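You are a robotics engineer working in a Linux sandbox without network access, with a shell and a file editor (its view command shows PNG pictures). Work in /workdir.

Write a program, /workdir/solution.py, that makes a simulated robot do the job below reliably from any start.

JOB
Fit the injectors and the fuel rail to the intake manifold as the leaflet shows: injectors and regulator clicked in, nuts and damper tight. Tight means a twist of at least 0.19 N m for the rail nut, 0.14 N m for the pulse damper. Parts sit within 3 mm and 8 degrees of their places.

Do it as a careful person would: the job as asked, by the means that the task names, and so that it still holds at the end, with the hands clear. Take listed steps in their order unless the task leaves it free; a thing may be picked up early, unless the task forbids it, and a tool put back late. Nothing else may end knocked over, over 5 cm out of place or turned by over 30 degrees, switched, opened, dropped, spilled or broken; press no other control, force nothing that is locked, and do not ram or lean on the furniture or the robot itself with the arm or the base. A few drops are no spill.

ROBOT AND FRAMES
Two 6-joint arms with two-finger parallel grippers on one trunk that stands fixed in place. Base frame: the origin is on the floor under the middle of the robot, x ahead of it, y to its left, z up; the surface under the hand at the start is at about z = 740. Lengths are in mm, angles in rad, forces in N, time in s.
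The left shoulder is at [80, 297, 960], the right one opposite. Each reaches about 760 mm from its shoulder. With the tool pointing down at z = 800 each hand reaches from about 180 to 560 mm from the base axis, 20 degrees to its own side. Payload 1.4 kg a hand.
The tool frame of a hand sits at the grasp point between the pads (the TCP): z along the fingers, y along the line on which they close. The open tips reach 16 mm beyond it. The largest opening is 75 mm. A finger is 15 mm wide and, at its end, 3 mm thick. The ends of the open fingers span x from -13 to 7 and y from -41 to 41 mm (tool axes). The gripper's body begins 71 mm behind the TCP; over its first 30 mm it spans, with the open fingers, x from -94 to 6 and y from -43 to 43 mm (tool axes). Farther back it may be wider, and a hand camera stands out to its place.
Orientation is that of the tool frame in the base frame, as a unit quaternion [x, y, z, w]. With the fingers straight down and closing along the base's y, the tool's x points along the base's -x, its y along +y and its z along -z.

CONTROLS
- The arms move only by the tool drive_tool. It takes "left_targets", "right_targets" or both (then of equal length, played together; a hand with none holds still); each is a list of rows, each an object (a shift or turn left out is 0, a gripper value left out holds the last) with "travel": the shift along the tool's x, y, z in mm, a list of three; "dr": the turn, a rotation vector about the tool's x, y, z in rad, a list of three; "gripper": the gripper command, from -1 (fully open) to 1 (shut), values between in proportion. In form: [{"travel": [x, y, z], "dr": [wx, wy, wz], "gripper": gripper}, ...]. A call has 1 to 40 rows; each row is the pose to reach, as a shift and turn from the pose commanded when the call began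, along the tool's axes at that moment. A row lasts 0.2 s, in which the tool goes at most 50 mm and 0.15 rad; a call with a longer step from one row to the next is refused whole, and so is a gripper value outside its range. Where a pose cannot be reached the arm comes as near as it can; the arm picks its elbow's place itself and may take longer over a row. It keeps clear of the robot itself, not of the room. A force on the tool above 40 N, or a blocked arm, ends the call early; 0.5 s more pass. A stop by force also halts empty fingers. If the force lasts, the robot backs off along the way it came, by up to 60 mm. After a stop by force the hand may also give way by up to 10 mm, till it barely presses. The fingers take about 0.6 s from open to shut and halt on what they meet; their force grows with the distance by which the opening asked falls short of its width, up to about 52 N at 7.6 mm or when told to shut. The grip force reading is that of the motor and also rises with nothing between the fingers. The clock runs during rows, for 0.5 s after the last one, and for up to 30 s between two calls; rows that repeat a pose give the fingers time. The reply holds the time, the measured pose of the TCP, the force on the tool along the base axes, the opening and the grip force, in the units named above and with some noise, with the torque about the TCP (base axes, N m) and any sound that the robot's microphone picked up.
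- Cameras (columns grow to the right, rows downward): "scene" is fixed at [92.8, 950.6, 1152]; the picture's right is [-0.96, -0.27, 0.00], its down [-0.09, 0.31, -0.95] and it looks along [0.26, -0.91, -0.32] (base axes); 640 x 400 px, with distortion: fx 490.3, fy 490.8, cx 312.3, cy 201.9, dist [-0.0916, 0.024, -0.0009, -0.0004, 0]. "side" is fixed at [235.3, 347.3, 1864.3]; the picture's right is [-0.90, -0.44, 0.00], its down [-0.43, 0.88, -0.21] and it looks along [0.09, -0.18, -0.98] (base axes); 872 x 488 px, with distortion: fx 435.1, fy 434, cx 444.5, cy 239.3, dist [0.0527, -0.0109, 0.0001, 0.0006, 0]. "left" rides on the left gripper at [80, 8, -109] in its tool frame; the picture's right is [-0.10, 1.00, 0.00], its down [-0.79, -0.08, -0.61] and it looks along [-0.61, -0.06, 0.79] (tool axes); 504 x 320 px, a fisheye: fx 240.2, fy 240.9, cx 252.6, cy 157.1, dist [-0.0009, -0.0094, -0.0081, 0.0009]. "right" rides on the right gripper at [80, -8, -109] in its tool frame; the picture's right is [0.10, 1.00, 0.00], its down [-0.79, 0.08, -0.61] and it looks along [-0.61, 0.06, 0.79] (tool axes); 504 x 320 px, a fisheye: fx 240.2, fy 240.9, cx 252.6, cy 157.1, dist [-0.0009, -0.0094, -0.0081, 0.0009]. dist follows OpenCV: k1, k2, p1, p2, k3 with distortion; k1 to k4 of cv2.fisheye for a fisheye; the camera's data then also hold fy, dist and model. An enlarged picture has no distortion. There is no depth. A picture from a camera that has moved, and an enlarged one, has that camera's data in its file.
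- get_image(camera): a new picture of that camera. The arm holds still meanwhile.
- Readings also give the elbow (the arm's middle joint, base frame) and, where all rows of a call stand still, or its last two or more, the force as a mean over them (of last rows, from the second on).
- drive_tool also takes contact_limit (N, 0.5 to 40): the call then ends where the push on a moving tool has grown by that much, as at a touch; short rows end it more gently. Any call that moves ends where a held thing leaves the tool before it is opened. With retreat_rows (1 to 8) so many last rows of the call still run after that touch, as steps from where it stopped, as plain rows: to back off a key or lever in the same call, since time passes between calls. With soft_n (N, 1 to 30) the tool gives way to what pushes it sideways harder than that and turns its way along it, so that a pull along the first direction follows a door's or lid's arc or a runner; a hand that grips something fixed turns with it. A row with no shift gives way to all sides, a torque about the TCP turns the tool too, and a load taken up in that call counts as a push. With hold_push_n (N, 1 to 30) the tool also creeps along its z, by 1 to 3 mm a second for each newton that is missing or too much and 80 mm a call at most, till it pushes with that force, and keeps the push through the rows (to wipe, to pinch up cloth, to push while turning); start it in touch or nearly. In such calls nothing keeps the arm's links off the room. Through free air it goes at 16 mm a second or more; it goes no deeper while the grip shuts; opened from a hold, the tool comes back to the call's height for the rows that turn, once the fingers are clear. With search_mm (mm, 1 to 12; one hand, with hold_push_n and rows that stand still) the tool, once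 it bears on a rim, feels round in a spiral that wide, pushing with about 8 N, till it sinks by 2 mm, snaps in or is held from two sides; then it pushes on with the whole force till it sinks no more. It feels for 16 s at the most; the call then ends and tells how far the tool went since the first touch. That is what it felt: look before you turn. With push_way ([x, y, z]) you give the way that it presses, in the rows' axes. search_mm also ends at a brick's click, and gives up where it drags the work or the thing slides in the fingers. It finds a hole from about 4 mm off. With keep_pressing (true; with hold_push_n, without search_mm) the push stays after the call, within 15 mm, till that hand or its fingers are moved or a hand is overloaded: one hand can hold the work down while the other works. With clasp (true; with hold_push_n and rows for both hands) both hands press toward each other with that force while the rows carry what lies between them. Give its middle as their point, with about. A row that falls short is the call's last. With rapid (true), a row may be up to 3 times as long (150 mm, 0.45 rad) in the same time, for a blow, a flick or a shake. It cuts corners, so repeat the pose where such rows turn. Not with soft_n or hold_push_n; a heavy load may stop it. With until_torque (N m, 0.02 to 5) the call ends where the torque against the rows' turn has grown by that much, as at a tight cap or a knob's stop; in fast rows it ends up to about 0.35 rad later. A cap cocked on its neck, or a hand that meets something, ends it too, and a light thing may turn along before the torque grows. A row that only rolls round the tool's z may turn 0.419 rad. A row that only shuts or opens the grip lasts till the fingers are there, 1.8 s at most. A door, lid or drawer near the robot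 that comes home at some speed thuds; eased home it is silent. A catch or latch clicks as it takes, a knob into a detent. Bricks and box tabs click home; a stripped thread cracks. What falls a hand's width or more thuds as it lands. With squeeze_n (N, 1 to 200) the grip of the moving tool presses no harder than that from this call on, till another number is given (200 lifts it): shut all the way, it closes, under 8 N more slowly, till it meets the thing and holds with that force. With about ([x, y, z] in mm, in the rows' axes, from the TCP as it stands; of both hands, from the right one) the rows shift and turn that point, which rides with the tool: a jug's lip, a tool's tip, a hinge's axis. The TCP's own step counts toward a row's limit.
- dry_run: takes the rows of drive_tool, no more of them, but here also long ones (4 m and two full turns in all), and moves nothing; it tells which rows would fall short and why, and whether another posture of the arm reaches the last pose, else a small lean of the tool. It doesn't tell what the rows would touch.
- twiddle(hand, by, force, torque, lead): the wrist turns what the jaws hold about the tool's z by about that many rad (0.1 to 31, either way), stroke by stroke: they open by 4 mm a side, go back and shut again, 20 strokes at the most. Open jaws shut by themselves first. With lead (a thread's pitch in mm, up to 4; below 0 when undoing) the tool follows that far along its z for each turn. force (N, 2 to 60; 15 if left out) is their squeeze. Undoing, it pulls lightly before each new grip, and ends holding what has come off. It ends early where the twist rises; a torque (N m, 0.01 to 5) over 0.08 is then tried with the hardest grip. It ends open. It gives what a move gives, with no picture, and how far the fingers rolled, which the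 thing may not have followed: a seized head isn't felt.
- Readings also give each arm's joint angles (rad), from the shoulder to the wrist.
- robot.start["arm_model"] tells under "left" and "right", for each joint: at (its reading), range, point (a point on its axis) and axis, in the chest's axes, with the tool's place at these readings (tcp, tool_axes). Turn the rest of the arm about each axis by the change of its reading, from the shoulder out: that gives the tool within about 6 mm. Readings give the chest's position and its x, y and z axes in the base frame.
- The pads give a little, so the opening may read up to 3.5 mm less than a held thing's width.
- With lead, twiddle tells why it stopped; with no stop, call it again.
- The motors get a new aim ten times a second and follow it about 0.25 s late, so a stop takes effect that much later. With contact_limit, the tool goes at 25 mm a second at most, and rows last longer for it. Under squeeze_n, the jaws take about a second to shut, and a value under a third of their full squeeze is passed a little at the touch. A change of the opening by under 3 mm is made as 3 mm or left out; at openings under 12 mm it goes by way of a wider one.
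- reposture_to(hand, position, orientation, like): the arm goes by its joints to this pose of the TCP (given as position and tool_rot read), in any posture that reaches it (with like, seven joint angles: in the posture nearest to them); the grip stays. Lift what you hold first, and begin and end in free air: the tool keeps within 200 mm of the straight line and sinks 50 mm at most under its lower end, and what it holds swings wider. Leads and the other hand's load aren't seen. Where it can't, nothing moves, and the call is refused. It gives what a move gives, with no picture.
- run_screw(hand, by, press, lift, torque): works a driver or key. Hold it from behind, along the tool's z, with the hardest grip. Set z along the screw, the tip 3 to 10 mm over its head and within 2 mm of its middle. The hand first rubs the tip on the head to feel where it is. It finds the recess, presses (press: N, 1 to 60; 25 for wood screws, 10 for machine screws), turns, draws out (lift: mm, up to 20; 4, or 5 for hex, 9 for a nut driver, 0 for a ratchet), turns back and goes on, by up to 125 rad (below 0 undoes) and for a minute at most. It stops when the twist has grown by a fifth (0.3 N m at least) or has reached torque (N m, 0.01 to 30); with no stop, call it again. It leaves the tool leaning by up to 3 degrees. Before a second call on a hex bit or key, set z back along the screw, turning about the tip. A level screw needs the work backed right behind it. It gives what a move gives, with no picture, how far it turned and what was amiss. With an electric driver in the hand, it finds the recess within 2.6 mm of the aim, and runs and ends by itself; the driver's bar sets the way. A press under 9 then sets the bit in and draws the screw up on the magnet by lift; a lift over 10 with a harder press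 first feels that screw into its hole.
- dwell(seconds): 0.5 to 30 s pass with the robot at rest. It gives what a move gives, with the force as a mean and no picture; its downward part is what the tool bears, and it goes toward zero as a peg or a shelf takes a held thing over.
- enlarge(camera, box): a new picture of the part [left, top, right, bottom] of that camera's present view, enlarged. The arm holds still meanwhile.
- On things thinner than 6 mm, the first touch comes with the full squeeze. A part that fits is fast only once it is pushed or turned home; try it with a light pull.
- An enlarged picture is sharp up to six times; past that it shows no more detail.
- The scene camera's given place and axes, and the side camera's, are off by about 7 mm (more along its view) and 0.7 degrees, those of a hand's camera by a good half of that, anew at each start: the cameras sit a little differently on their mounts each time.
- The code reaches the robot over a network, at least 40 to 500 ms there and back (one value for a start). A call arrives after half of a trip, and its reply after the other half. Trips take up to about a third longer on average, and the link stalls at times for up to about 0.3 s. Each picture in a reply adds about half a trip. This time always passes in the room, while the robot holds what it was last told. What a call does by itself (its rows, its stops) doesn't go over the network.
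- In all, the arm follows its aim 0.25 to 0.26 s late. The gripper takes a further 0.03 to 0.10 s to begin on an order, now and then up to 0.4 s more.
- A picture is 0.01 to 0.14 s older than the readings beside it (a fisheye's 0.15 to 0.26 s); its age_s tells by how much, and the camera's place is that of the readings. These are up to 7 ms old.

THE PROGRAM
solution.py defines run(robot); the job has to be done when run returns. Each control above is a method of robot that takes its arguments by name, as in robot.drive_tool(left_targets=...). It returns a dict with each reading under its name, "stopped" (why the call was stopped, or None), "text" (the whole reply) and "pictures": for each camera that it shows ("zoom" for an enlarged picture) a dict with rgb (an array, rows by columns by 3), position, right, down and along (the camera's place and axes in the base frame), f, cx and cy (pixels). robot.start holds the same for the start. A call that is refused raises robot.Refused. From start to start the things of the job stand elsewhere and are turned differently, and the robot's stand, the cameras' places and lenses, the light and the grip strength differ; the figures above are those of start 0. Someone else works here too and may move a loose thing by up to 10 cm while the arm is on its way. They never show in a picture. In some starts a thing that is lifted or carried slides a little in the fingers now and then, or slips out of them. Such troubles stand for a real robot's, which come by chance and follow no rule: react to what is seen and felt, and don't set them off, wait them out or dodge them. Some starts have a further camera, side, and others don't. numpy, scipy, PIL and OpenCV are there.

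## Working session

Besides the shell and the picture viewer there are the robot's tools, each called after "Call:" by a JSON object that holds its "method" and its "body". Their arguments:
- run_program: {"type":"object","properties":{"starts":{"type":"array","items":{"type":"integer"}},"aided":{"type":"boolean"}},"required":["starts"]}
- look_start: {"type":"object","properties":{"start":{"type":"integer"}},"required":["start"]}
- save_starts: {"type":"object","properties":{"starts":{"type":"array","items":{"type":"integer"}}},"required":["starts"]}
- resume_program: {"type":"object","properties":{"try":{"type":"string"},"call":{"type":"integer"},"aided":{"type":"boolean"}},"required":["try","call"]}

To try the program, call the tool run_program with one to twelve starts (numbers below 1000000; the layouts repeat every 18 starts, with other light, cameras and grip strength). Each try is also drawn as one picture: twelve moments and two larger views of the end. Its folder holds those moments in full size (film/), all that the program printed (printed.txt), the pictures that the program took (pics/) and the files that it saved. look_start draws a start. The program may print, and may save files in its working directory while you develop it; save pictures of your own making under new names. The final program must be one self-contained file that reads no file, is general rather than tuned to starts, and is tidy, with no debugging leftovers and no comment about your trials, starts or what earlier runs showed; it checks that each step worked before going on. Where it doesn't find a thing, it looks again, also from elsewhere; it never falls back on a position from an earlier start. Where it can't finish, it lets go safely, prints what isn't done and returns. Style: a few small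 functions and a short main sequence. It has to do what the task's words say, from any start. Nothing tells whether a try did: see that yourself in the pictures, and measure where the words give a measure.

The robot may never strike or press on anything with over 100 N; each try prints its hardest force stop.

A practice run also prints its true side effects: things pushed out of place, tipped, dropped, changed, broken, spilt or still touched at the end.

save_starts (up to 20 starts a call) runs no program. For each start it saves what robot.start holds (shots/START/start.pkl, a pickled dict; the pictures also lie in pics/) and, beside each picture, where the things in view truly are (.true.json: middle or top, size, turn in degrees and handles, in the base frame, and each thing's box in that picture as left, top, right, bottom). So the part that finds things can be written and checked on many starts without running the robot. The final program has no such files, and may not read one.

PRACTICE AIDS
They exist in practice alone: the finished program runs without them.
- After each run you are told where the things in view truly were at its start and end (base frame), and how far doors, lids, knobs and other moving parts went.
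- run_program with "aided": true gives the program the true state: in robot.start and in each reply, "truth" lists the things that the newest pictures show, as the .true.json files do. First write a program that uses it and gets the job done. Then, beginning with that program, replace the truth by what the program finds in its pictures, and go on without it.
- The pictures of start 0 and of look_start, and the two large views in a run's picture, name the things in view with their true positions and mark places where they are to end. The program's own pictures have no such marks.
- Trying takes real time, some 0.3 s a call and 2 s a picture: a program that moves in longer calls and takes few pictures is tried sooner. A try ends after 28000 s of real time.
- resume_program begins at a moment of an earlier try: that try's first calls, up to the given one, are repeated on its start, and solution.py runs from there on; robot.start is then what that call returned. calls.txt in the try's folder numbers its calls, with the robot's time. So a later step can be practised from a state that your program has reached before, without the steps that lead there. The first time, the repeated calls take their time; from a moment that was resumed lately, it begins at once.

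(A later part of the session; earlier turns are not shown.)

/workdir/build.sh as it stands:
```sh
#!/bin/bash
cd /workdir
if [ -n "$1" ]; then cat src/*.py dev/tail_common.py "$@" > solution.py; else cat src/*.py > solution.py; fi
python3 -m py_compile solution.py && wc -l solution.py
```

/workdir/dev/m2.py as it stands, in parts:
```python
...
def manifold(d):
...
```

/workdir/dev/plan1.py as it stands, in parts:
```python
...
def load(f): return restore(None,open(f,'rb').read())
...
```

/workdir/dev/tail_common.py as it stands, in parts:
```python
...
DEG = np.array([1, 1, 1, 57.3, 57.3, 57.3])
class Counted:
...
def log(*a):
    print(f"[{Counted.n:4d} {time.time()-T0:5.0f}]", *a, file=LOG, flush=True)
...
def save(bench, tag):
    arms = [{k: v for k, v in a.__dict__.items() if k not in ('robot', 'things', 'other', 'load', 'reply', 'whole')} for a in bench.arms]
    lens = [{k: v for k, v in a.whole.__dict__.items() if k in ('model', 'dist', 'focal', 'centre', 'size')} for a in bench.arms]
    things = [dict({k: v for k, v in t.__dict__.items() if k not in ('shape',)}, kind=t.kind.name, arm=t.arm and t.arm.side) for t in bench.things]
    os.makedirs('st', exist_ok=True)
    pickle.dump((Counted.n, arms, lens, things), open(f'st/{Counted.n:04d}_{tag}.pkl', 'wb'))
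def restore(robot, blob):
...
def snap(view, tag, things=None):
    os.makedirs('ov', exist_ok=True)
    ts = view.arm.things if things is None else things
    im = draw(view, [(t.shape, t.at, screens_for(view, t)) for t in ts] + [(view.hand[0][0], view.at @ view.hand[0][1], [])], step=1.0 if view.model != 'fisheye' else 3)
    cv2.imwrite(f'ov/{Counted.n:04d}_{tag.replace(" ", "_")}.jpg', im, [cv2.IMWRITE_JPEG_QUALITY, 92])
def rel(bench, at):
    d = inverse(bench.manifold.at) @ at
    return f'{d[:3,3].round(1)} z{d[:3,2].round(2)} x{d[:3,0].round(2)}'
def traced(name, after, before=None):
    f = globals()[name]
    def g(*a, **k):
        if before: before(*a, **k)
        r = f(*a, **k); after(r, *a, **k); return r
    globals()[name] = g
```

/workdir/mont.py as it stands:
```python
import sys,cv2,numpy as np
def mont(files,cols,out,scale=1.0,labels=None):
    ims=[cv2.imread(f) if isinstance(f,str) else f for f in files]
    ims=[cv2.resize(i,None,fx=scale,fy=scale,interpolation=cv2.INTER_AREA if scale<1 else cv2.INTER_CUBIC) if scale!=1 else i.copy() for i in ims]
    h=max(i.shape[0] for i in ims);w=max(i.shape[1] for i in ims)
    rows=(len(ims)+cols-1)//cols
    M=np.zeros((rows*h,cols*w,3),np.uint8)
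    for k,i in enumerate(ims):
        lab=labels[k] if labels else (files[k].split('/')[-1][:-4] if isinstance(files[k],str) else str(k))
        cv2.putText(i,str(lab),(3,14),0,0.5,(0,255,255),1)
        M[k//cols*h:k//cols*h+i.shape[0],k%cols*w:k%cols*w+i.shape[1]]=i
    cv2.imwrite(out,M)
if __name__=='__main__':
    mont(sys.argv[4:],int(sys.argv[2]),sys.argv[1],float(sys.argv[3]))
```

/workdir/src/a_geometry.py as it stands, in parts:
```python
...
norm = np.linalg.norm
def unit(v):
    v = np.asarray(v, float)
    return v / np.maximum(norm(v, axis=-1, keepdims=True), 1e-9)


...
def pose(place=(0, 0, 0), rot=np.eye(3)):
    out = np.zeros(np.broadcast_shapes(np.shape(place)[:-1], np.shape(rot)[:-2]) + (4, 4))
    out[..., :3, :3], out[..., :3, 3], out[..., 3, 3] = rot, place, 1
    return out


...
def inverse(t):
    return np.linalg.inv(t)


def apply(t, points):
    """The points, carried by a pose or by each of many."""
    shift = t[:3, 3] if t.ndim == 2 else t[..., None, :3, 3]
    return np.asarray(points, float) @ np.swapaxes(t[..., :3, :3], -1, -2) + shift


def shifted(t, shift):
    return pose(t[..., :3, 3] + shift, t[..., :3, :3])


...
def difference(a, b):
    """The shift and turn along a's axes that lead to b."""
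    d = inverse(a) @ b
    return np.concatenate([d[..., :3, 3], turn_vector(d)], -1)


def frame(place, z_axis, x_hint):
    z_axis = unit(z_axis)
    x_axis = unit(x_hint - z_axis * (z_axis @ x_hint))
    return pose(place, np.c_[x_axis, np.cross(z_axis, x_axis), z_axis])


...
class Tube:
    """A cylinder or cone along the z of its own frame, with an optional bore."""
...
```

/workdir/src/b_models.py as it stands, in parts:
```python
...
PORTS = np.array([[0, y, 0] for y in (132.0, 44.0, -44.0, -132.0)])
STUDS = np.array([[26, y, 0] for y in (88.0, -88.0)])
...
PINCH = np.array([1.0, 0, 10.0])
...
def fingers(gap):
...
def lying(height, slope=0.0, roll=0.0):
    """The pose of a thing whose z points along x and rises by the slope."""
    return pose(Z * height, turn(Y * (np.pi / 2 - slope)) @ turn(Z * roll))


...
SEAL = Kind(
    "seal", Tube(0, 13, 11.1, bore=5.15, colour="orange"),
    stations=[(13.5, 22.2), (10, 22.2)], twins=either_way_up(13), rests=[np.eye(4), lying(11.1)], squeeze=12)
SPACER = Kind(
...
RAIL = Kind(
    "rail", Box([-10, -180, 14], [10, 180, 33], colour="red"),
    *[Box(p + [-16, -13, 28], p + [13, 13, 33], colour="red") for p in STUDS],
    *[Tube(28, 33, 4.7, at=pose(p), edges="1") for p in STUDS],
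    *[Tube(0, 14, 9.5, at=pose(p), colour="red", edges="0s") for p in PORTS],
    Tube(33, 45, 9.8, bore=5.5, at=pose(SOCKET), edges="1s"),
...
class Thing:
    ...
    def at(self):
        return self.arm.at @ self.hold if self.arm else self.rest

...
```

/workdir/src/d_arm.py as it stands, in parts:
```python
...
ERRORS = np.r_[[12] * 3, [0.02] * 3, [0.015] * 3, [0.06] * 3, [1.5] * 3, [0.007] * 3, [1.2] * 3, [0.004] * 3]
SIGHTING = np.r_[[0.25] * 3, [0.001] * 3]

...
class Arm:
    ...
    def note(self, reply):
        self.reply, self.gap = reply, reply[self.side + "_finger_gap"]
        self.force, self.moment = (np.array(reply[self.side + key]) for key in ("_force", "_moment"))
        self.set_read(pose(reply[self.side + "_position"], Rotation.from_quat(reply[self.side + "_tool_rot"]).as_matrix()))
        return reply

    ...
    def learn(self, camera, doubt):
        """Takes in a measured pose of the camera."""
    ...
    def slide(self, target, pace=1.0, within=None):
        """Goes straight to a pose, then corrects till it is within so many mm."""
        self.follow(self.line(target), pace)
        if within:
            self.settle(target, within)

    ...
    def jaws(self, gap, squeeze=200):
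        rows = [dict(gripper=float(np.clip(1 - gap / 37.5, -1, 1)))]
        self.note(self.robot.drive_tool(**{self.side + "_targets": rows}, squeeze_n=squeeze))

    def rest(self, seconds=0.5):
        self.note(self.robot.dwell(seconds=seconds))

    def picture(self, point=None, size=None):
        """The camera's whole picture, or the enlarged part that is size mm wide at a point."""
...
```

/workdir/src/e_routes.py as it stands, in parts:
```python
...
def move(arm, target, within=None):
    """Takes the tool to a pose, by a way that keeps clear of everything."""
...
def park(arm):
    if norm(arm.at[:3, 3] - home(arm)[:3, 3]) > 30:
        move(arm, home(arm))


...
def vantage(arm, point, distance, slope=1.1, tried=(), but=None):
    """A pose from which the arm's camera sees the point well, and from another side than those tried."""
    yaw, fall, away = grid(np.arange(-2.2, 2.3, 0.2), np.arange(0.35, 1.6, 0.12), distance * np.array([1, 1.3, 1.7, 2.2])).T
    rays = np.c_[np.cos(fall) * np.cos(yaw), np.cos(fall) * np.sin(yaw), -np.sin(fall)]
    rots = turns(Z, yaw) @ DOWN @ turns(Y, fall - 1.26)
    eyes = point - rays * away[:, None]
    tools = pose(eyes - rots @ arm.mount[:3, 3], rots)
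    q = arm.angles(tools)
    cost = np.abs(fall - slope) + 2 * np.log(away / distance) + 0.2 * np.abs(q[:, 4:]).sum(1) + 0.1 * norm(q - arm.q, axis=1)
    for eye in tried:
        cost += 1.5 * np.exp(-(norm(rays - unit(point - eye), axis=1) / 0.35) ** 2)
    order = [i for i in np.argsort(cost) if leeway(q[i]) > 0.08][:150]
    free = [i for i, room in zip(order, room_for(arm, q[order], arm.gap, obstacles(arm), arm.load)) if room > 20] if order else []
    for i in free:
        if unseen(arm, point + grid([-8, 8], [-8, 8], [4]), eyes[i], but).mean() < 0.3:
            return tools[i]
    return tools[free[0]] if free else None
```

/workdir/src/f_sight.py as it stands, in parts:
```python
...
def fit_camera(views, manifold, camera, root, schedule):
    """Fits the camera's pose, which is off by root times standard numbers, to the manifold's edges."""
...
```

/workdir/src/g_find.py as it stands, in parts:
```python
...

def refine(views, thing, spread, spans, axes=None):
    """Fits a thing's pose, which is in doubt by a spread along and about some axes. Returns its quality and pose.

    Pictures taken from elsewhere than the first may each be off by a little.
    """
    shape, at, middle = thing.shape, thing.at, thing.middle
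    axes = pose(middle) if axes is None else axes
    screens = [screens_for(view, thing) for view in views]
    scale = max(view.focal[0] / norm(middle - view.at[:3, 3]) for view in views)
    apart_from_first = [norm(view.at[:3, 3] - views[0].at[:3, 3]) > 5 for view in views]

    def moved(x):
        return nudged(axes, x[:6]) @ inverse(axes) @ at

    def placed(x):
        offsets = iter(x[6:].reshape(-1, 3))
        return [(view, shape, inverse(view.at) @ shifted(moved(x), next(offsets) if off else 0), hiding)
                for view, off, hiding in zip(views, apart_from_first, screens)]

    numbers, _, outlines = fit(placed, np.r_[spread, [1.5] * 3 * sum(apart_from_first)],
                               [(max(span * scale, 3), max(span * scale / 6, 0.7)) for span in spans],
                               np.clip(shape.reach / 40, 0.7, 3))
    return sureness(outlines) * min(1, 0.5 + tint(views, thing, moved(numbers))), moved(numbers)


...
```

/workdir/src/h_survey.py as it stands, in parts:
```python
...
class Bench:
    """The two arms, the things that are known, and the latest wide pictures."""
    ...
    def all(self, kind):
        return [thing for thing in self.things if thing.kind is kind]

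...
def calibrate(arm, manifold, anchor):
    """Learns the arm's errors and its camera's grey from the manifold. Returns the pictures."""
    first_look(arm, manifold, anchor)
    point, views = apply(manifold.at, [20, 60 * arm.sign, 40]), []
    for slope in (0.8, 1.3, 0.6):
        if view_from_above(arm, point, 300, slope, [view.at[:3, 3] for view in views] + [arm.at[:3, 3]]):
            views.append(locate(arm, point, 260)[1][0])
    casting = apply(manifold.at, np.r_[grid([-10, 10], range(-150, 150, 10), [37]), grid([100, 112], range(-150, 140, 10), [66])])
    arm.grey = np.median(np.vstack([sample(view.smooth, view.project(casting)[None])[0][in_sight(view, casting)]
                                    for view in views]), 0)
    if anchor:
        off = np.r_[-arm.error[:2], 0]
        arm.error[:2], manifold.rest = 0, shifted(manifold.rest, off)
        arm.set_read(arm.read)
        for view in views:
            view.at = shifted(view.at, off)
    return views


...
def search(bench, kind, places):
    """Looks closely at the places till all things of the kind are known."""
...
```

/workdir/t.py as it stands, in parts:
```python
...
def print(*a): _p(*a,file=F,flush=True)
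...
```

```bash
cd /workdir && cat > res.sh <<'EOF'
#!/bin/bash
# res.sh state.pkl tail...
cd /workdir; f=$(ls $1 | tail -1); shift
python3 -c "import base64,sys;print('BLOB=base64.b64decode(%r)'%base64.b64encode(open('$f','rb').read()))" > /tmp/blob.py
./build.sh /tmp/blob.py dev/trace.py "$@"; echo $f
EOF
chmod +x res.sh
cat > dev/trace.py <<'EOF'
B=[None];VW=[None]
def st(arm,tag=''):
    b=B[0];t=arm.load
    log('   ',tag,arm.side,'tcp',apply(inverse(b.manifold.at),apply(arm.at,PINCH)).round(1),'F',arm.force,'M',arm.moment,'gap',arm.gap,('load '+rel(b,t.at)) if t else '')
def tru(name):
    log('    truth',name,[(t['centre'],t.get('turn_deg',t.get('turn'))) for t in (B[0].arms[0].robot.truth or []) if t['name']==name])
def _ref(r,views,thing,*a,**k): VW[0]=(r[0],views)
traced('refine',_ref)
PRE=[None]
def _look(r,arm,thing,doubt):
    log('  look',arm.side,thing.kind.name,f'{VW[0][0]:.2f}','moved',(thing.middle-PRE[0]).round(1),rel(B[0],thing.at));snap(VW[0][1][-1],'look',[thing])
traced('look',_look,lambda arm,thing,d:PRE.__setitem__(0,thing.middle))
def _hold(r,arm,views=None):
    d=difference(PRE[0],arm.load.hold)*DEG;log('  hold',arm.side,f'{r:.2f}',d.round(1),'gap',arm.gap);snap(VW[0][1][-1],'hold')
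traced('check_hold',_hold,lambda arm,views=None:PRE.__setitem__(0,arm.load.hold))
traced('locate',lambda r,arm,*a:log('  locate',f'{r[0]:.2f}',(arm.at[:3,3]-PRE[0]).round(1)),lambda arm,*a:PRE.__setitem__(0,arm.at[:3,3]))
def _gr(arm,thing,g,w):
    g=inverse(thing.kind.spine)@g;log('grip',arm.side,thing.kind.name,f'h{apply(g,PINCH)[2]:.0f} t{np.arccos(-g[2,2]):.2f}',rel(B[0],thing.at))
traced('grip',lambda r,arm,*a:st(arm,'gripped'),_gr)
def still(arm,n=3,**o):
    r=arm.robot.drive_tool(**{arm.side+'_targets':[{}]*n},**o);arm.note(r);return r
def way(arm): return (-arm.at[2,:3]).tolist()
def run(robot):
    robot=Counted(robot);bench=B[0]=restore(robot,BLOB) if 'BLOB' in globals() else Bench(robot)
    try: body(bench)
    except Exception: log(traceback.format_exc());print(traceback.format_exc()[-300:])
    save(bench,'end')
EOF
cat > dev/e1.py <<'EOF'
def body(b):
    seats=b.manifold.at@pose(PORTS+Z*42.5)
    for n in range(4):
        arm,seat=fetch(b,[t for t in b.all(SEAL) if not t.fitted],seats,5);t=arm.load
        seats=seats[norm(seats[:,:2,3]-seat[:2,3],axis=1)>5]
        line_up(arm,seat,5);st(arm,'lined');save(b,'lined')
        for h in (3,0):
            arm.slide(shifted(seat,Z*h)@inverse(t.hold),.3);st(arm,f'h{h}')
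        let_go(arm,arm.width);t.fitted=True
        look(arm,t,3);tru('injector seal')
        if n%2: continue
        tool=shifted(arm.at,apply(t.at,[0,0,13])-apply(arm.at,[1,0,15.5])+Z*4)
        arm.jaws(12);arm.slide(tool,.5,.5);st(arm,'over')
        r=still(arm,5,hold_push_n=15,push_way=way(arm));st(arm,'pushed');log(r['text'][:400])
        arm.slide(shifted(arm.at,Z*40));arm.jaws(50);look(arm,t,3);tru('injector seal')
EOF
./res.sh 'runs/011_start0/st/*survey*' dev/e1.py
```

```text
1661 solution.py
runs/011_start0/st/0129_survey.pkl
```

Call:
{"method": "resume_program", "body": {"try": "011_start0", "call": 129, "aided": true}}

```text
start 0: the program ran to its end; ended at 459 s after 176 calls; force stops 0; side effects: none; picture: runs/012_start0/film.png
truly, at the start (base frame, mm): injector seal middle [427.0, 391.0, 772.0], turned -90.0 degrees; injector seal middle [452.0, 359.0, 772.0], turned -90.0 degrees; injector seal middle [428.0, 327.0, 772.0], turned -90.0 degrees; injector seal middle [452.0, 295.0, 772.0], turned -90.0 degrees; rail spacer middle [319.0, -248.0, 783.0], turned -103.0 degrees; rail spacer middle [308.0, -297.0, 783.0], turned -103.0 degrees; fuel rail middle [314.0, 38.0, 777.0], turned -90.0 degrees; fuel injector middle [364.0, 306.0, 749.0], turned -13.0 degrees; fuel injector middle [533.0, 253.0, 749.0], turned -42.0 degrees; fuel injector middle [297.0, 401.0, 749.0], turned -86.0 degrees; fuel injector middle [378.0, 73.0, 753.0], turned -173.0 degrees; rail nut middle [377.0, -261.0, 771.0], turned -103.0 degrees; rail nut middle [366.0, -310.0, 771.0], turned -103.0 degrees; pressure regulator middle [573.0, -301.0, 758.0], turned 25.0 degrees; pulse damper middle [328.0, -346.0, 781.0], turned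 -103.0 degrees; yellow nut driver middle [441.0, -365.0, 808.0], turned -103.0 degrees
truly, at the end (base frame, mm): injector seal middle [424.0, -46.0, 792.0], turned -67.0 degrees; injector seal middle [423.0, 130.0, 792.0], turned -122.0 degrees; injector seal middle [416.0, -130.0, 794.0], turned -100.0 degrees; injector seal middle [427.0, 46.0, 792.0], turned -137.0 degrees; rail spacer middle [319.0, -248.0, 783.0], turned -103.0 degrees; rail spacer middle [308.0, -297.0, 783.0], turned -103.0 degrees; fuel rail middle [314.0, 38.0, 777.0], turned -90.0 degrees; fuel injector middle [364.0, 306.0, 749.0], turned -13.0 degrees; fuel injector middle [533.0, 253.0, 749.0], turned -42.0 degrees; fuel injector middle [297.0, 401.0, 749.0], turned -86.0 degrees; fuel injector middle [378.0, 73.0, 753.0], turned -173.0 degrees; rail nut middle [377.0, -261.0, 771.0], turned -103.0 degrees; rail nut middle [366.0, -310.0, 771.0], turned -103.0 degrees; pressure regulator middle [573.0, -301.0, 758.0], turned 25.0 degrees; pulse damper middle [328.0, -346.0, 781.0], turned -103.0 degrees; fittings board middle [382.0, -309.0, 753.0], turned -103.0 degrees
```

```bash
cd /workdir && cut -c1-210 runs/012_start0/log.txt | head -48; python3 mont.py /tmp/a.png 6 0.6 $(ls runs/012_start0/ov/* | head -12)
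```

```text
[ 129    62] grip left seal h14 t0.00 [ 25.5 299.8  24.4] z[-0.01 -0.    1.  ] x[-1.   -0.   -0.01]
[ 134    66]   look left seal 0.81 moved [-0.8 -1.1  0.1] [ 24.7 298.7  24.5] z[-0. -0.  1.] x[-1. -0. -0.]
[ 138    68]   look left seal 0.77 moved [-0.  -0.7 -0.6] [ 24.7 297.8  23.9] z[-0.01  0.03  1.  ] x[-1.   -0.   -0.01]
[ 143    70]     gripped left tcp [ 25.1 297.4  38.8] F [-2.3  0.4  0.9] M [-0.03  0.    0.01] gap 20.0 
[ 146    73]   hold left 0.78 [ 0.1  1.8 -4.9  1.8 -0.1 -0.1] gap 20.0
[ 150    78]   locate 0.61 [-2.4 -1.8  1.2]
[ 150    78]   hold left 0.73 [-0.   0.3 -0.4  0.1 -0.1 -0. ] gap 20.0
[ 158    84]   locate 0.66 [-1.5  0.2 -0.6]
[ 158    84]   hold left 0.70 [-0.1  0.6 -0.9  0.4  0.2 -0.2] gap 20.0
[ 163    87]     lined left tcp [ 1.4 45.7 68.6] F [ 2.  -1.3 -0.6] M [ 0.01 -0.02  0.01] gap 20.0 load [ 0.1 44.3 48.9] z[-0.  0.  1.] x[-0.71  0.71 -0.  ]
[ 164    88]     h3 left tcp [ 0.8 46.1 66.6] F [ 0.6 -0.7 -1.1] M [0.   0.05 0.02] gap 20.0 load [-0.5 44.7 46.9] z[-0.  0.  1.] x[-0.71  0.71 -0.  ]
[ 165    88]     h0 left tcp [ 0.9 45.3 63.2] F [ 0.6 -0.6  0.6] M [0.   0.01 0.02] gap 20.0 load [-0.4 43.9 43.5] z[0. 0. 1.] x[-0.71  0.71 -0.  ]
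[ 169    90]   look left seal 0.58 moved [2.9 2.9 6.8] [ 1.5 45.7 50.4] z[0.15 0.17 0.97] x[-0.71  0.71 -0.01]
[ 169    90]     truth injector seal [([427.0, 391.0, 772.0], None), ([452.0, 359.0, 772.0], None), ([428.0, 327.0, 772.0], None), ([427.0, 46.0, 793.0], None)]
[ 175    92]     over left tcp [ 3.4 48.4 72.5] F [ 0.1  0.5 -1.9] M [-0.02  0.01  0.  ] gap 11.9 
[ 176    93]     pushed left tcp [ 5.8 49.8 62.8] F [-1.1  0.  14.2] M [0.15 0.14 0.03] gap 11.9 
[ 176    93] time_s: 298.9
left_position: [425.0, 40.2, 816.4]
left_tool_rot: [0.853, 0.52, 0.01, 0.034]
left_force: [-1.1, 0.0, 14.2]
left_mean force: [-1.68, 0.75, 9.0]
left_moment: [0.15, 0.14, 0.03]
left_finger_gap: 11.9
left_grip_force: 0.7
left_joint angles: [0.714, 0.773, 0.0, 1.41, 0.887, 1.571, -1.332]
left_elbow: [214.0, 165.9, 1149.0]
right_position: [276.2, -402.4, 1010.0]
right_tool_rot: [0.17, 0.
[ 180    95]   look left seal 0.59 moved [0.9 1.1 0.8] [ 2.3 46.7 51.2] z[0.16 0.18 0.97] x[-0.71  0.7  -0.01]
[ 180    95]     truth injector seal [([427.0, 391.0, 772.0], None), ([452.0, 359.0, 772.0], None), ([428.0, 327.0, 772.0], None), ([427.0, 46.0, 792.0], None)]
[ 180    97] grip left seal h14 t0.00 [ 24.4 363.6  24.7] z[-0.01 -0.01  1.  ] x[-1.   -0.   -0.01]
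[ 185   101]   look left seal 0.79 moved [-2.8 -0.1 -1.4] [ 21.6 363.5  23.3] z[ 0.   -0.01  1.  ] x[-1. -0.  0.]
[ 189   103]   look left seal 0.80 moved [-0.5 -0.6 -0.5] [ 21.1 363.   22.7] z[ 0.01 -0.01  1.  ] x[-1.   -0.    0.01]
[ 192   105]     gripped left tcp [ 21.3 362.4  35.2] F [1.3 0.5 0.5] M [ 0.01  0.   -0.01] gap 20.0 
[ 195   107]   hold left 0.79 [-0.4 -3.1 -2.7 -3.7 -0.1  0.1] gap 20.0
[ 199   111]   locate 0.75 [ 1.9 -0.2  0.6]
[ 199   111]   hold left 0.77 [-0.  -0.2 -0.4 -0.1 -0.  -0.1] gap 20.0
[ 207   116]   locate 0.75 [ 0.6  0.4 -0.4]
[ 207   116]   hold left 0.78 [ 0.   0.   0.  -0.  -0.1  0.1] gap 20.0
[ 210   118]     lined left tcp [ -1.3 130.5  66.3] F [-3.2  1.8 -0.7] M [ 0.03 -0.03  0.  ] gap 20.0 load [  0.1 132.2  49.5] z[ 0. -0.  1.] x[-0.87  0.5   0.  ]
[ 211   118]     h3 left tcp [ -2.  130.1  62.2] F [ 0.9 -0.8  0.9] M [0.02 0.04 0.  ] gap 20.0 load [ -0.6 131.8  45.4] z[ 0. -0.  1.] x[-0.87  0.5   0.  ]
[ 212   119]     h0 left tcp [ -2.  129.6  59.7] F [0.2 0.6 0.2] M [-0.03 -0.02 -0.03] gap 20.0 load [ -0.6 131.3  42.9] z[ 0. -0.  1.] x[-0.87  0.5   0.  ]
[ 216   121]   look left seal 0.74 moved [ 0.3  1.2 -1.1] [ -2.  130.5  42.4] z[0.27 0.31 0.91] x[-0.85  0.52  0.08]
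[ 216   121]     truth injector seal [([427.0, 391.0, 772.0], None), ([423.0, 130.0, 792.0], None), ([428.0, 327.0, 772.0], None), ([427.0, 46.0, 792.0], None)]
[ 216   122] grip left seal h14 t0.00 [  0.4 396.1  24.8] z[-0.03 -0.02  1.  ] x[-1.    0.02 -0.03]
[ 220   124]   look left seal 0.80 moved [-0.9 -0.2 -1.6] [ -0.6 395.9  23.2] z[-0.02 -0.02  1.  ] x[-1.    0.02 -0.02]
[ 224   126]   look left seal 0.80 moved [-0.2 -0.4  1. ] [ -0.9 395.6  24.1] z[-0.01 -0.02  1.  ] x[-1.    0.02 -0.01]
[ 230   128]     gripped left tcp [ -0.8 395.9  37.9] F [ 0.1 -1.3  1.4] M [ 0.01 -0.02 -0.02] gap 20.0 
```

View /tmp/a.png

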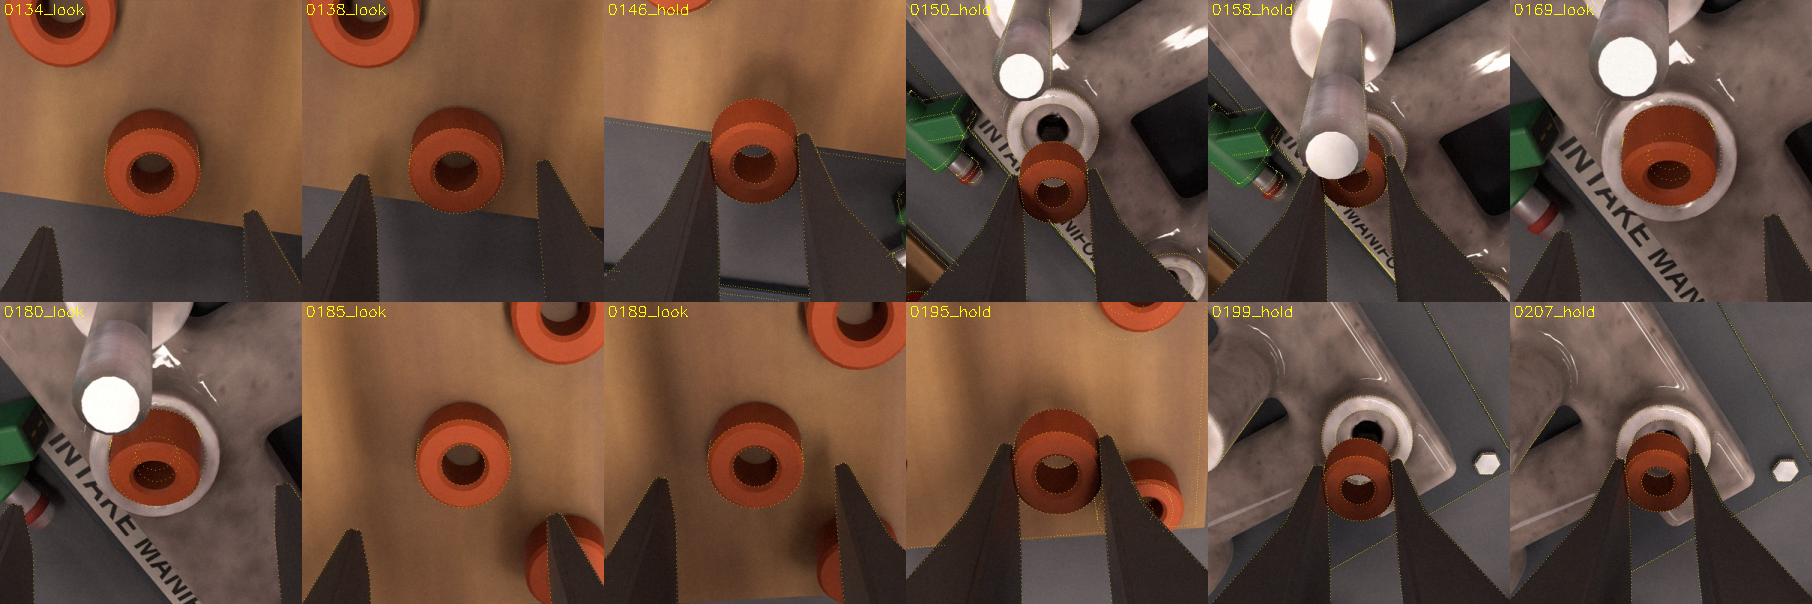

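```bash
cd /workdir && python3 - <<'EOF'
import cv2,glob,json
from mont import mont
F=sorted(glob.glob('runs/012_start0/ov/*'))
ims=[cv2.resize(cv2.imread(F[i])[120:400,112:392],None,fx=1.7,fy=1.7,interpolation=cv2.INTER_CUBIC) for i in (1,2,3,5,8,9,10,12)]
mont(ims,4,'/tmp/a.png',1,[F[i][-13:] for i in (1,2,3,5,8,9,10,12)])
d=json.load(open('shots/0/pics/000_side.true.json'));print([t for t in (d if isinstance(d,list) else d['things']) if 'seal' in t['name']][:1])
EOF
grep -E "look|hold|truth" runs/012_start0/log.txt | tail -17 | cut -c1-150
```

```text
[{'name': 'injector seal', 'centre': [427.0, 391.0, 772.0], 'size': [22.0, 22.0, 13.0], 'yaw': -90.0, 'tilt': 0, 'foot_top_z': [766.0, 779.0], 'box': [360, 308, 370, 317]}]
[ 216   121]     truth injector seal [([427.0, 391.0, 772.0], None), ([423.0, 130.0, 792.0], None), ([428.0, 327.0, 772.0], None), ([427.0, 46.0, 792.
[ 220   124]   look left seal 0.80 moved [-0.9 -0.2 -1.6] [ -0.6 395.9  23.2] z[-0.02 -0.02  1.  ] x[-1.    0.02 -0.02]
[ 224   126]   look left seal 0.80 moved [-0.2 -0.4  1. ] [ -0.9 395.6  24.1] z[-0.01 -0.02  1.  ] x[-1.    0.02 -0.01]
[ 233   130]   hold left 0.79 [-2.7 -1.2 -4.1 -1.6  1.7  0.2] gap 20.0
[ 238   137]   hold left 0.76 [-0.3 -0.1 -0.5 -0.1  0.1 -0.2] gap 20.0
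[ 246   143]   hold left 0.76 [ 0.  -0.   0.1 -0.1 -0.  -0. ] gap 20.0
[ 257   151]   look left seal 0.62 moved [-1.5 -0.9  6.3] [ -2.6 -46.5  49.4] z[0.22 0.19 0.96] x[-0.83 -0.47  0.29]
[ 257   151]     truth injector seal [([423.0, -46.0, 792.0], None), ([423.0, 130.0, 792.0], None), ([428.0, 327.0, 772.0], None), ([427.0, 46.0, 792.
[ 268   156]   look left seal 0.73 moved [ 0.5  0.5 -7.9] [ -2.1 -46.6  41.7] z[0.22 0.27 0.94] x[-0.76 -0.55  0.34]
[ 268   156]     truth injector seal [([424.0, -46.0, 792.0], None), ([423.0, 130.0, 792.0], None), ([428.0, 327.0, 772.0], None), ([427.0, 46.0, 792.
[ 273   161]   look left seal 0.75 moved [ 4.3 -2.2  1. ] [  5.8 330.   25.2] z[-0.02 -0.01  1.  ] x[-1.    0.01 -0.02]
[ 277   162]   look left seal 0.78 moved [-1.2  0.3  1.1] [  4.6 330.3  26.2] z[-0.02 -0.02  1.  ] x[-1.    0.   -0.02]
[ 285   166]   hold left 0.51 [-3.4  0.4 -1.1  0.  -2.8  0. ] gap 20.0
[ 289   171]   hold left 0.54 [-1.4  0.1 -1.  -1.8  0.3 -3.2] gap 20.0
[ 297   175]   hold left 0.56 [-0.7 -0.  -0.4 -1.   1.1 -1.2] gap 20.0
[ 305   179]   look left seal 0.69 moved [-8.1 -0.3  3.2] [  -8.1 -132.1   45.6] z[-0.  0.  1.] x[-0.97  0.26 -0.  ]
[ 305   179]     truth injector seal [([424.0, -46.0, 792.0], None), ([423.0, 130.0, 792.0], None), ([416.0, -130.0, 794.0], None), ([427.0, 46.0, 792
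```

View /tmp/a.png

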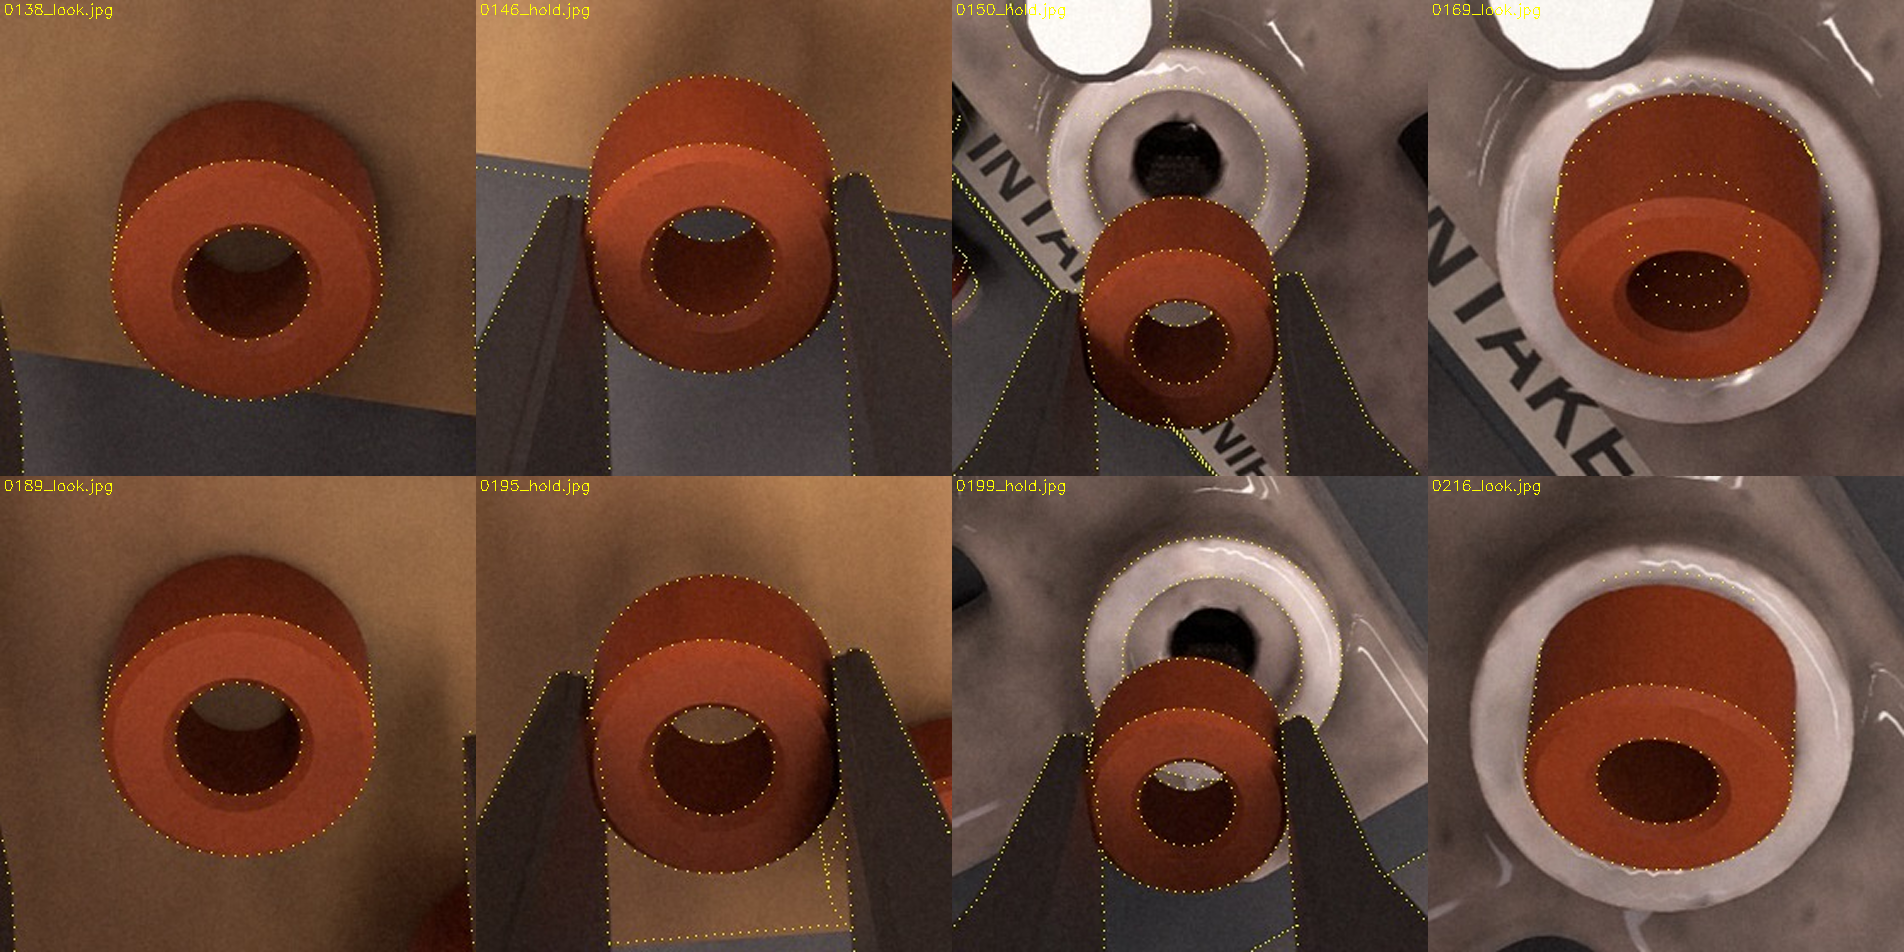

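```bash
cd /workdir && python3 - <<'EOF'
import pickle,numpy as np
from mont import mont
ims=[]
for s in range(18):
    d=pickle.load(open(f'shots/{s}/start.pkl','rb'));p=d['pictures'];c=p['scene']
    print(s,np.round(c['position']),np.round(c['along'],2),round(c['f']),c['rgb'].shape,'side' in p and np.round(p['side']['position']))
    ims.append(c['rgb'][...,::-1])
mont(ims,6,'/tmp/a.png',.5)
EOF
```

```text
0 [  93.  951. 1152.] [ 0.26 -0.91 -0.32] 490 (400, 640, 3) [ 235.  347. 1864.]
1 [ 867.  790. 1328.] [-0.45 -0.75 -0.49] 432 (400, 640, 3) [ 302. -363. 1886.]
2 [ 634. 1348. 1341.] [-0.08 -0.93 -0.36] 497 (400, 640, 3) [  51.  415. 1737.]
3 [ 408.  824. 1321.] [-0.09 -0.86 -0.51] 392 (400, 640, 3) [  90. -288. 1853.]
4 [-102. 1196. 1210.] [ 0.39 -0.88 -0.27] 497 (400, 640, 3) [ 151. -234. 1885.]
5 [-100. 1093. 1490.] [ 0.39 -0.76 -0.52] 497 (400, 640, 3) [ 234.  317. 1855.]
6 [  51. 1229. 1229.] [ 0.31 -0.91 -0.28] 497 (400, 640, 3) [ 138.  291. 1840.]
7 [ -16.  888. 1174.] [ 0.56 -0.75 -0.36] 482 (400, 640, 3) [ 547.   68. 2271.]
8 [ 160. 1236. 1234.] [ 0.24 -0.94 -0.26] 497 (400, 640, 3) [ 144. -162. 1880.]
9 [-378. 1002. 1195.] [ 0.62 -0.75 -0.22] 497 (400, 640, 3) [ 527.  134. 2243.]
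10 [ 754.  861. 1319.] [-0.36 -0.8  -0.48] 425 (400, 640, 3) [ 208. -240. 1889.]
11 [  -6.  943. 1227.] [ 0.42 -0.79 -0.44] 439 (400, 640, 3) [ 569.  182. 2231.]
12 [-140.  747. 1300.] [ 0.57 -0.63 -0.52] 430 (400, 640, 3) [ 526.  334. 1850.]
13 [-188. 1100. 1182.] [ 0.5  -0.84 -0.21] 497 (400, 640, 3) [ 282. -110. 1891.]
14 [ 151.  881. 1221.] [ 0.27 -0.84 -0.47] 497 (400, 640, 3) [ 173.  -76. 1892.]
15 [  69.  876. 1098.] [ 0.39 -0.87 -0.3 ] 497 (400, 640, 3) [  37.   42. 2219.]
16 [  53.  858. 1294.] [ 0.51 -0.74 -0.44] 451 (400, 640, 3) [ 181.  286. 1837.]
17 [ 148.  883. 1103.] [ 0.29 -0.92 -0.25] 497 (400, 640, 3) [  54. -163. 1835.]
```

View /tmp/a.png

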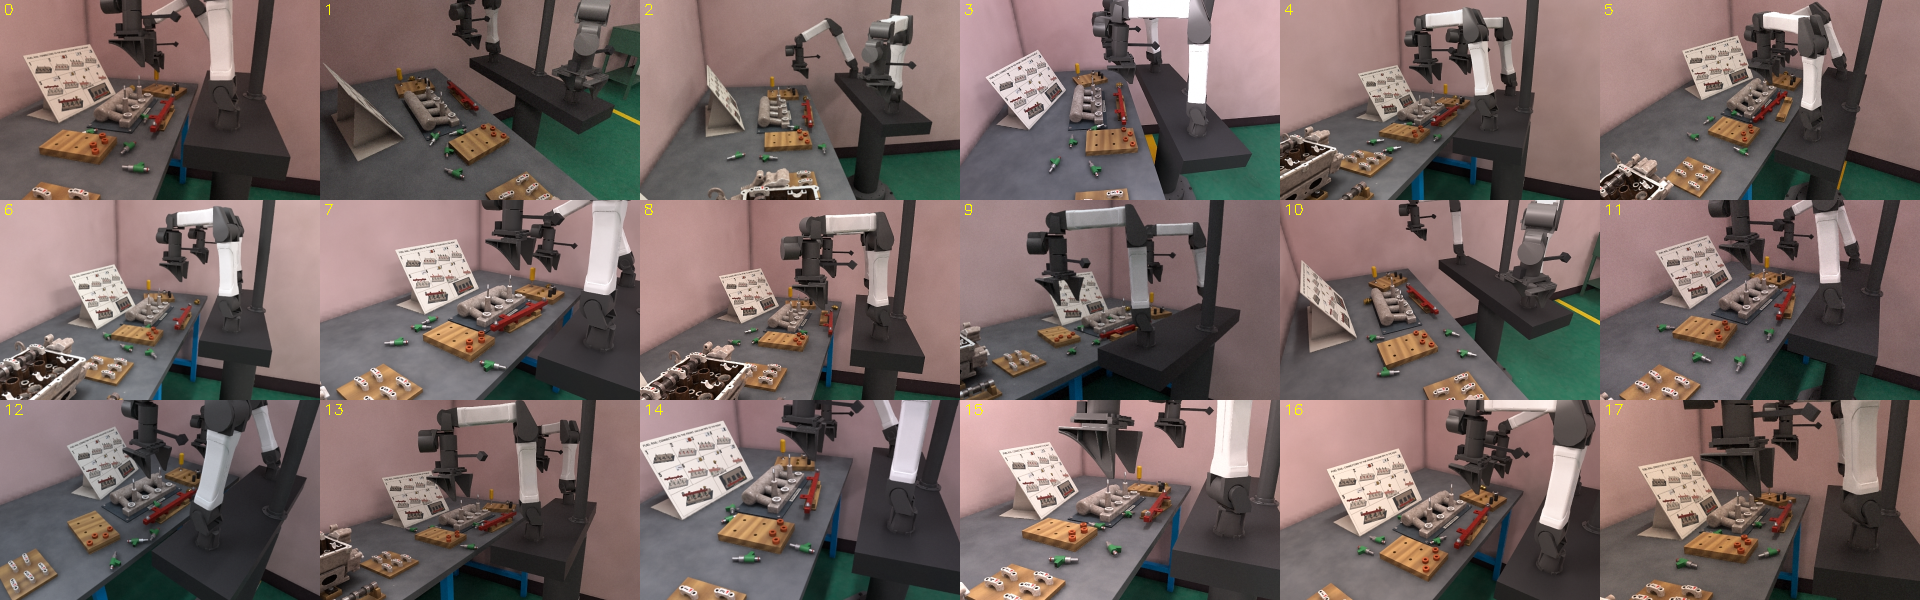

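```bash
cd /workdir && python3 - <<'EOF'
def sub(p,*pairs):
    s=open(p).read()
    for a,b in pairs:
        assert a in s,(p,a)
        s=s.replace(a,b)
    open(p,'w').write(s)
open('dev/ed.py','w').write('''def sub(p,*pairs):
    p='/workdir/'+p;s=open(p).read()
    for a,b in pairs:
        assert a in s,(p,a)
        s=s.replace(a,b)
    open(p,'w').write(s)
def func(p,name,new):
    import re
    p='/workdir/'+p;s=open(p).read()
    m=re.search(r'^( *)(def|class) '+name+r'\\b.*\\n(?:(?:\\1 +.*)?\\n)*',s,re.M);assert m,name
    tail=len(m.group(0))-len(m.group(0).rstrip('\\n'))
    open(p,'w').write(s[:m.start()]+(new.strip('\\n')+'\\n'*tail if new.strip() else '')+s[m.end():])
''')
import sys;sys.path.insert(0,'dev')
from ed import sub,func
sub('src/d_arm.py',('SIGHTING = np.r_[[0.25] * 3, [0.001] * 3]','SIGHTING = np.r_[[0.08] * 3, [0.0003] * 3]'))
func('src/f_sight.py','locate','''
def locate(arm, points, size):
    """Learns from the manifold where the camera truly is. Returns its whole picture and enlarged ones of the points."""
    manifold = arm.things[0]
    arm.rest()
    views = [arm.picture()] + [arm.picture(point, size) for point in points]
    slope = arm.slope()
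    root = 2 * np.linalg.cholesky(slope @ arm.doubt @ slope.T + np.diag(SIGHTING ** 2) * 100)
    sure, camera, doubt = fit_camera(views[:1], manifold, views[0].at, root, [(9, 2), (5, 1.2), (3, 0.8)])
    if sure > 0.45:
        sure, camera, doubt = fit_camera(views, manifold, camera, root, [(8, 1.5), (4, 0.9)])
    if sure > 0.45:
        arm.learn(camera, doubt)
    arm.sure = sure
    for view in views:
        view.at = arm.at @ arm.mount
    return views
''')
sub('src/h_survey.py',('locate(arm, point, 260)[1][0]','locate(arm, [point], 260)[0]'))
sub('src/e_routes.py',('cost += 1.5 * np.exp(-(norm(rays - unit(point - eye), axis=1) / 0.35) ** 2)','cost += 2 * (rays @ unit(point - eye)) ** 4'))
sub('src/g_find.py',('def refine(views, thing, spread, spans, axes=None):','def refine(views, thing, spread, spans, axes=None, play=1.5):'),('[1.5] * 3 * sum','[play] * 3 * sum'),('may each be off by a little.','may each be off by some play.'))
sub('src/b_models.py',('"seal", Tube(0, 13, 11.1, bore=5.15, colour="orange"),','"seal", Tube(0.8, 12.2, 11, bore=5.1, colour="orange"), Tube(0, 13, 10.2, bore=5.9, edges=""),'),('(13.5, 22.2), (10, 22.2)','(13, 22), (10, 22)'),('lying(11.1)], squeeze=12','lying(11)], squeeze=6'))
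func('src/j_handle.py','check_hold','''
def check_hold(arm, views=None):
    """Measures how the thing sits in the fingers. From one side alone, its distance is hard to tell."""
    thing, stereo = arm.load, bool(views)
    spine = (thing.at @ thing.kind.spine)[:3, 2]
    axes = frame(apply(arm.at, PINCH), spine, np.cross(arm.at[:3, 1], spine))
    spread = [2, 1, 2, 0.02, 0.06, 0.08] if stereo else [0.5, 0.3, 0.5, 0.02, 0.05, 0.08]
    quality, at = refine(views or pictures_of(arm, thing), thing, spread, [5, 2.5, 1], axes, 0.15)
    thing.hold = inverse(arm.at) @ at
    return quality
''')
func('src/j_handle.py','line_up','''
def line_up(arm, seat, entry):
    """Brings the held thing to just over the height at which it enters its seat, seen by both hands' cameras."""
    thing, watcher = arm.load, arm.other
    mouth = apply(seat, Z * entry)
    marks = apply(seat, STUDS + Z * (entry + 25)) if thing.kind is RAIL else [apply(seat, Z * entry + thing.shape.middle)]
    size = min(2 * thing.shape.reach + 50, 150)
    park(watcher)
    move(arm, shifted(seat, Z * (entry + 10)) @ inverse(thing.hold))
    post = vantage(watcher, mouth + Z * 10, 280, 0.5, [(arm.at @ arm.mount)[:3, 3]], thing)
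    if post is not None:
        move(watcher, post)
        locate(watcher, marks, size)
    for height in (entry + 4, entry + 1.5):
        views = locate(arm, marks, size)[1:] + [watcher.picture(mark, size) for mark in marks if post is not None]
        check_hold(arm, views)
        arm.slide(shifted(seat, Z * height) @ inverse(thing.hold), 0.5, 0.4)
''')
sub('dev/trace.py',("f'{r[0]:.2f}',(arm.at","arm.side,f'{arm.sure:.2f}',(arm.at"),(";snap(VW[0][1][-1],'hold')",";[snap(v,f'hold{i}') for i,v in enumerate(VW[0][1])];keep(VW[0][1],arm.load)"),
("PRE=[None]",'''PRE=[None]
def keep(views,thing):
    if len({v.arm for v in views})>1:
        os.makedirs('kv',exist_ok=True)
        pickle.dump((thing.kind.name,thing.at,[(t.kind.name,t.at) for t in B[0].things if t is not thing],[dict(side=v.arm.side,tag='',rgb=cv2.imencode('.png',v.rgb)[1],d={k:x for k,x in v.__dict__.items() if k not in('rgb','smooth','arm','hand')},gap=v.arm.gap,mount=v.arm.mount,other=v.arm.other.at,ogap=v.arm.other.gap,grey=v.arm.grey) for v in views]),open(f'kv/{Counted.n:04d}.pkl','wb'))'''),("t.get('turn_deg',t.get('turn'))","t['yaw'],t['tilt']"))
EOF
cat > dev/e1.py <<'EOF'
def body(b):
    seats=b.manifold.at@pose(PORTS+Z*42)
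    for n in range(4):
        arm,seat=fetch(b,[t for t in b.all(SEAL) if not t.fitted],seats,5);t=arm.load
        seats=seats[norm(seats[:,:2,3]-seat[:2,3],axis=1)>5]
        line_up(arm,seat,5);st(arm,'lined');save(b,'lined')
        for h in (2,0):
            arm.slide(shifted(seat,Z*h)@inverse(t.hold),.3);st(arm,f'h{h}')
        let_go(arm,arm.width);t.fitted=True
        def see():
            vs=[a.picture(t.middle,70) for a in (arm,arm.other)];q,t.rest=refine(vs,t,[2,2,4,.1,.1,.1],[6,3,1],play=.5);log('  see',q,rel(b,t.at));[snap(v,f'see{i}') for i,v in enumerate(vs)];tru('injector seal')
        see()
        if n%2: continue
        tool=shifted(arm.at,apply(t.at,[0,0,13])-apply(arm.at,[1,0,15.5])+Z*4)
        arm.jaws(12);arm.slide(tool,.5,.5);st(arm,'over')
        r=still(arm,5,hold_push_n=15,push_way=way(arm));st(arm,'pushed')
        arm.slide(shifted(arm.at,Z*40));arm.jaws(50);see()
EOF
./res.sh 'runs/011_start0/st/*survey*' dev/e1.py
```

```text
1675 solution.py
runs/011_start0/st/0129_survey.pkl
```

Call:
{"method": "resume_program", "body": {"try": "011_start0", "call": 129, "aided": true}}

```text
start 0: the program ran to its end; ended at 401 s after 122 calls; force stops 0; side effects: fr seal0 is still touched; picture: runs/013_start0/film.png
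truly, at the start (base frame, mm): injector seal middle [427.0, 391.0, 772.0], turned -90.0 degrees; injector seal middle [452.0, 359.0, 772.0], turned -90.0 degrees; injector seal middle [428.0, 327.0, 772.0], turned -90.0 degrees; injector seal middle [452.0, 295.0, 772.0], turned -90.0 degrees; rail spacer middle [319.0, -248.0, 783.0], turned -103.0 degrees; rail spacer middle [308.0, -297.0, 783.0], turned -103.0 degrees; fuel rail middle [314.0, 38.0, 777.0], turned -90.0 degrees; fuel injector middle [364.0, 306.0, 749.0], turned -13.0 degrees; fuel injector middle [533.0, 253.0, 749.0], turned -42.0 degrees; fuel injector middle [297.0, 401.0, 749.0], turned -86.0 degrees; fuel injector middle [378.0, 73.0, 753.0], turned -173.0 degrees; rail nut middle [377.0, -261.0, 771.0], turned -103.0 degrees; rail nut middle [366.0, -310.0, 771.0], turned -103.0 degrees; pressure regulator middle [573.0, -301.0, 758.0], turned 25.0 degrees; pulse damper middle [328.0, -346.0, 781.0], turned -103.0 degrees; yellow nut driver middle [441.0, -365.0, 808.0], turned -103.0 degrees
truly, at the end (base frame, mm): injector seal middle [423.0, -40.0, 805.0], turned -58.0 degrees; injector seal middle [428.0, 131.0, 793.0], turned 51.0 degrees; injector seal middle [428.0, 327.0, 772.0], turned -90.0 degrees; injector seal middle [426.0, 44.0, 789.0], turned -135.0 degrees; rail spacer middle [319.0, -248.0, 783.0], turned -103.0 degrees; rail spacer middle [308.0, -297.0, 783.0], turned -103.0 degrees; fuel rail middle [314.0, 38.0, 777.0], turned -90.0 degrees; fuel injector middle [364.0, 306.0, 749.0], turned -13.0 degrees; fuel injector middle [533.0, 253.0, 749.0], turned -42.0 degrees; fuel injector middle [297.0, 401.0, 749.0], turned -86.0 degrees; fuel injector middle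 [378.0, 73.0, 753.0], turned -173.0 degrees; rail nut middle [377.0, -261.0, 771.0], turned -103.0 degrees; rail nut middle [366.0, -310.0, 771.0], turned -103.0 degrees; pressure regulator middle [573.0, -301.0, 758.0], turned 25.0 degrees; pulse damper middle [328.0, -346.0, 781.0], turned -103.0 degrees; rail rest middle [300.0, 38.0, 754.0], turned -90.0 degrees
;st(arm,'lined');save(b,'lined')
    ~~~~~~~^^^^^^^^^^^^
  File "solution.py", line 1524, in line_up
    move(watcher, post)
    ~~~~^^^^^^^^^^^^^^^
  File "solution.py", line 790, in move
    raise Trouble(f"the {arm.side} arm finds no free way")
<run_path>.Trouble: the right arm finds no free way
```

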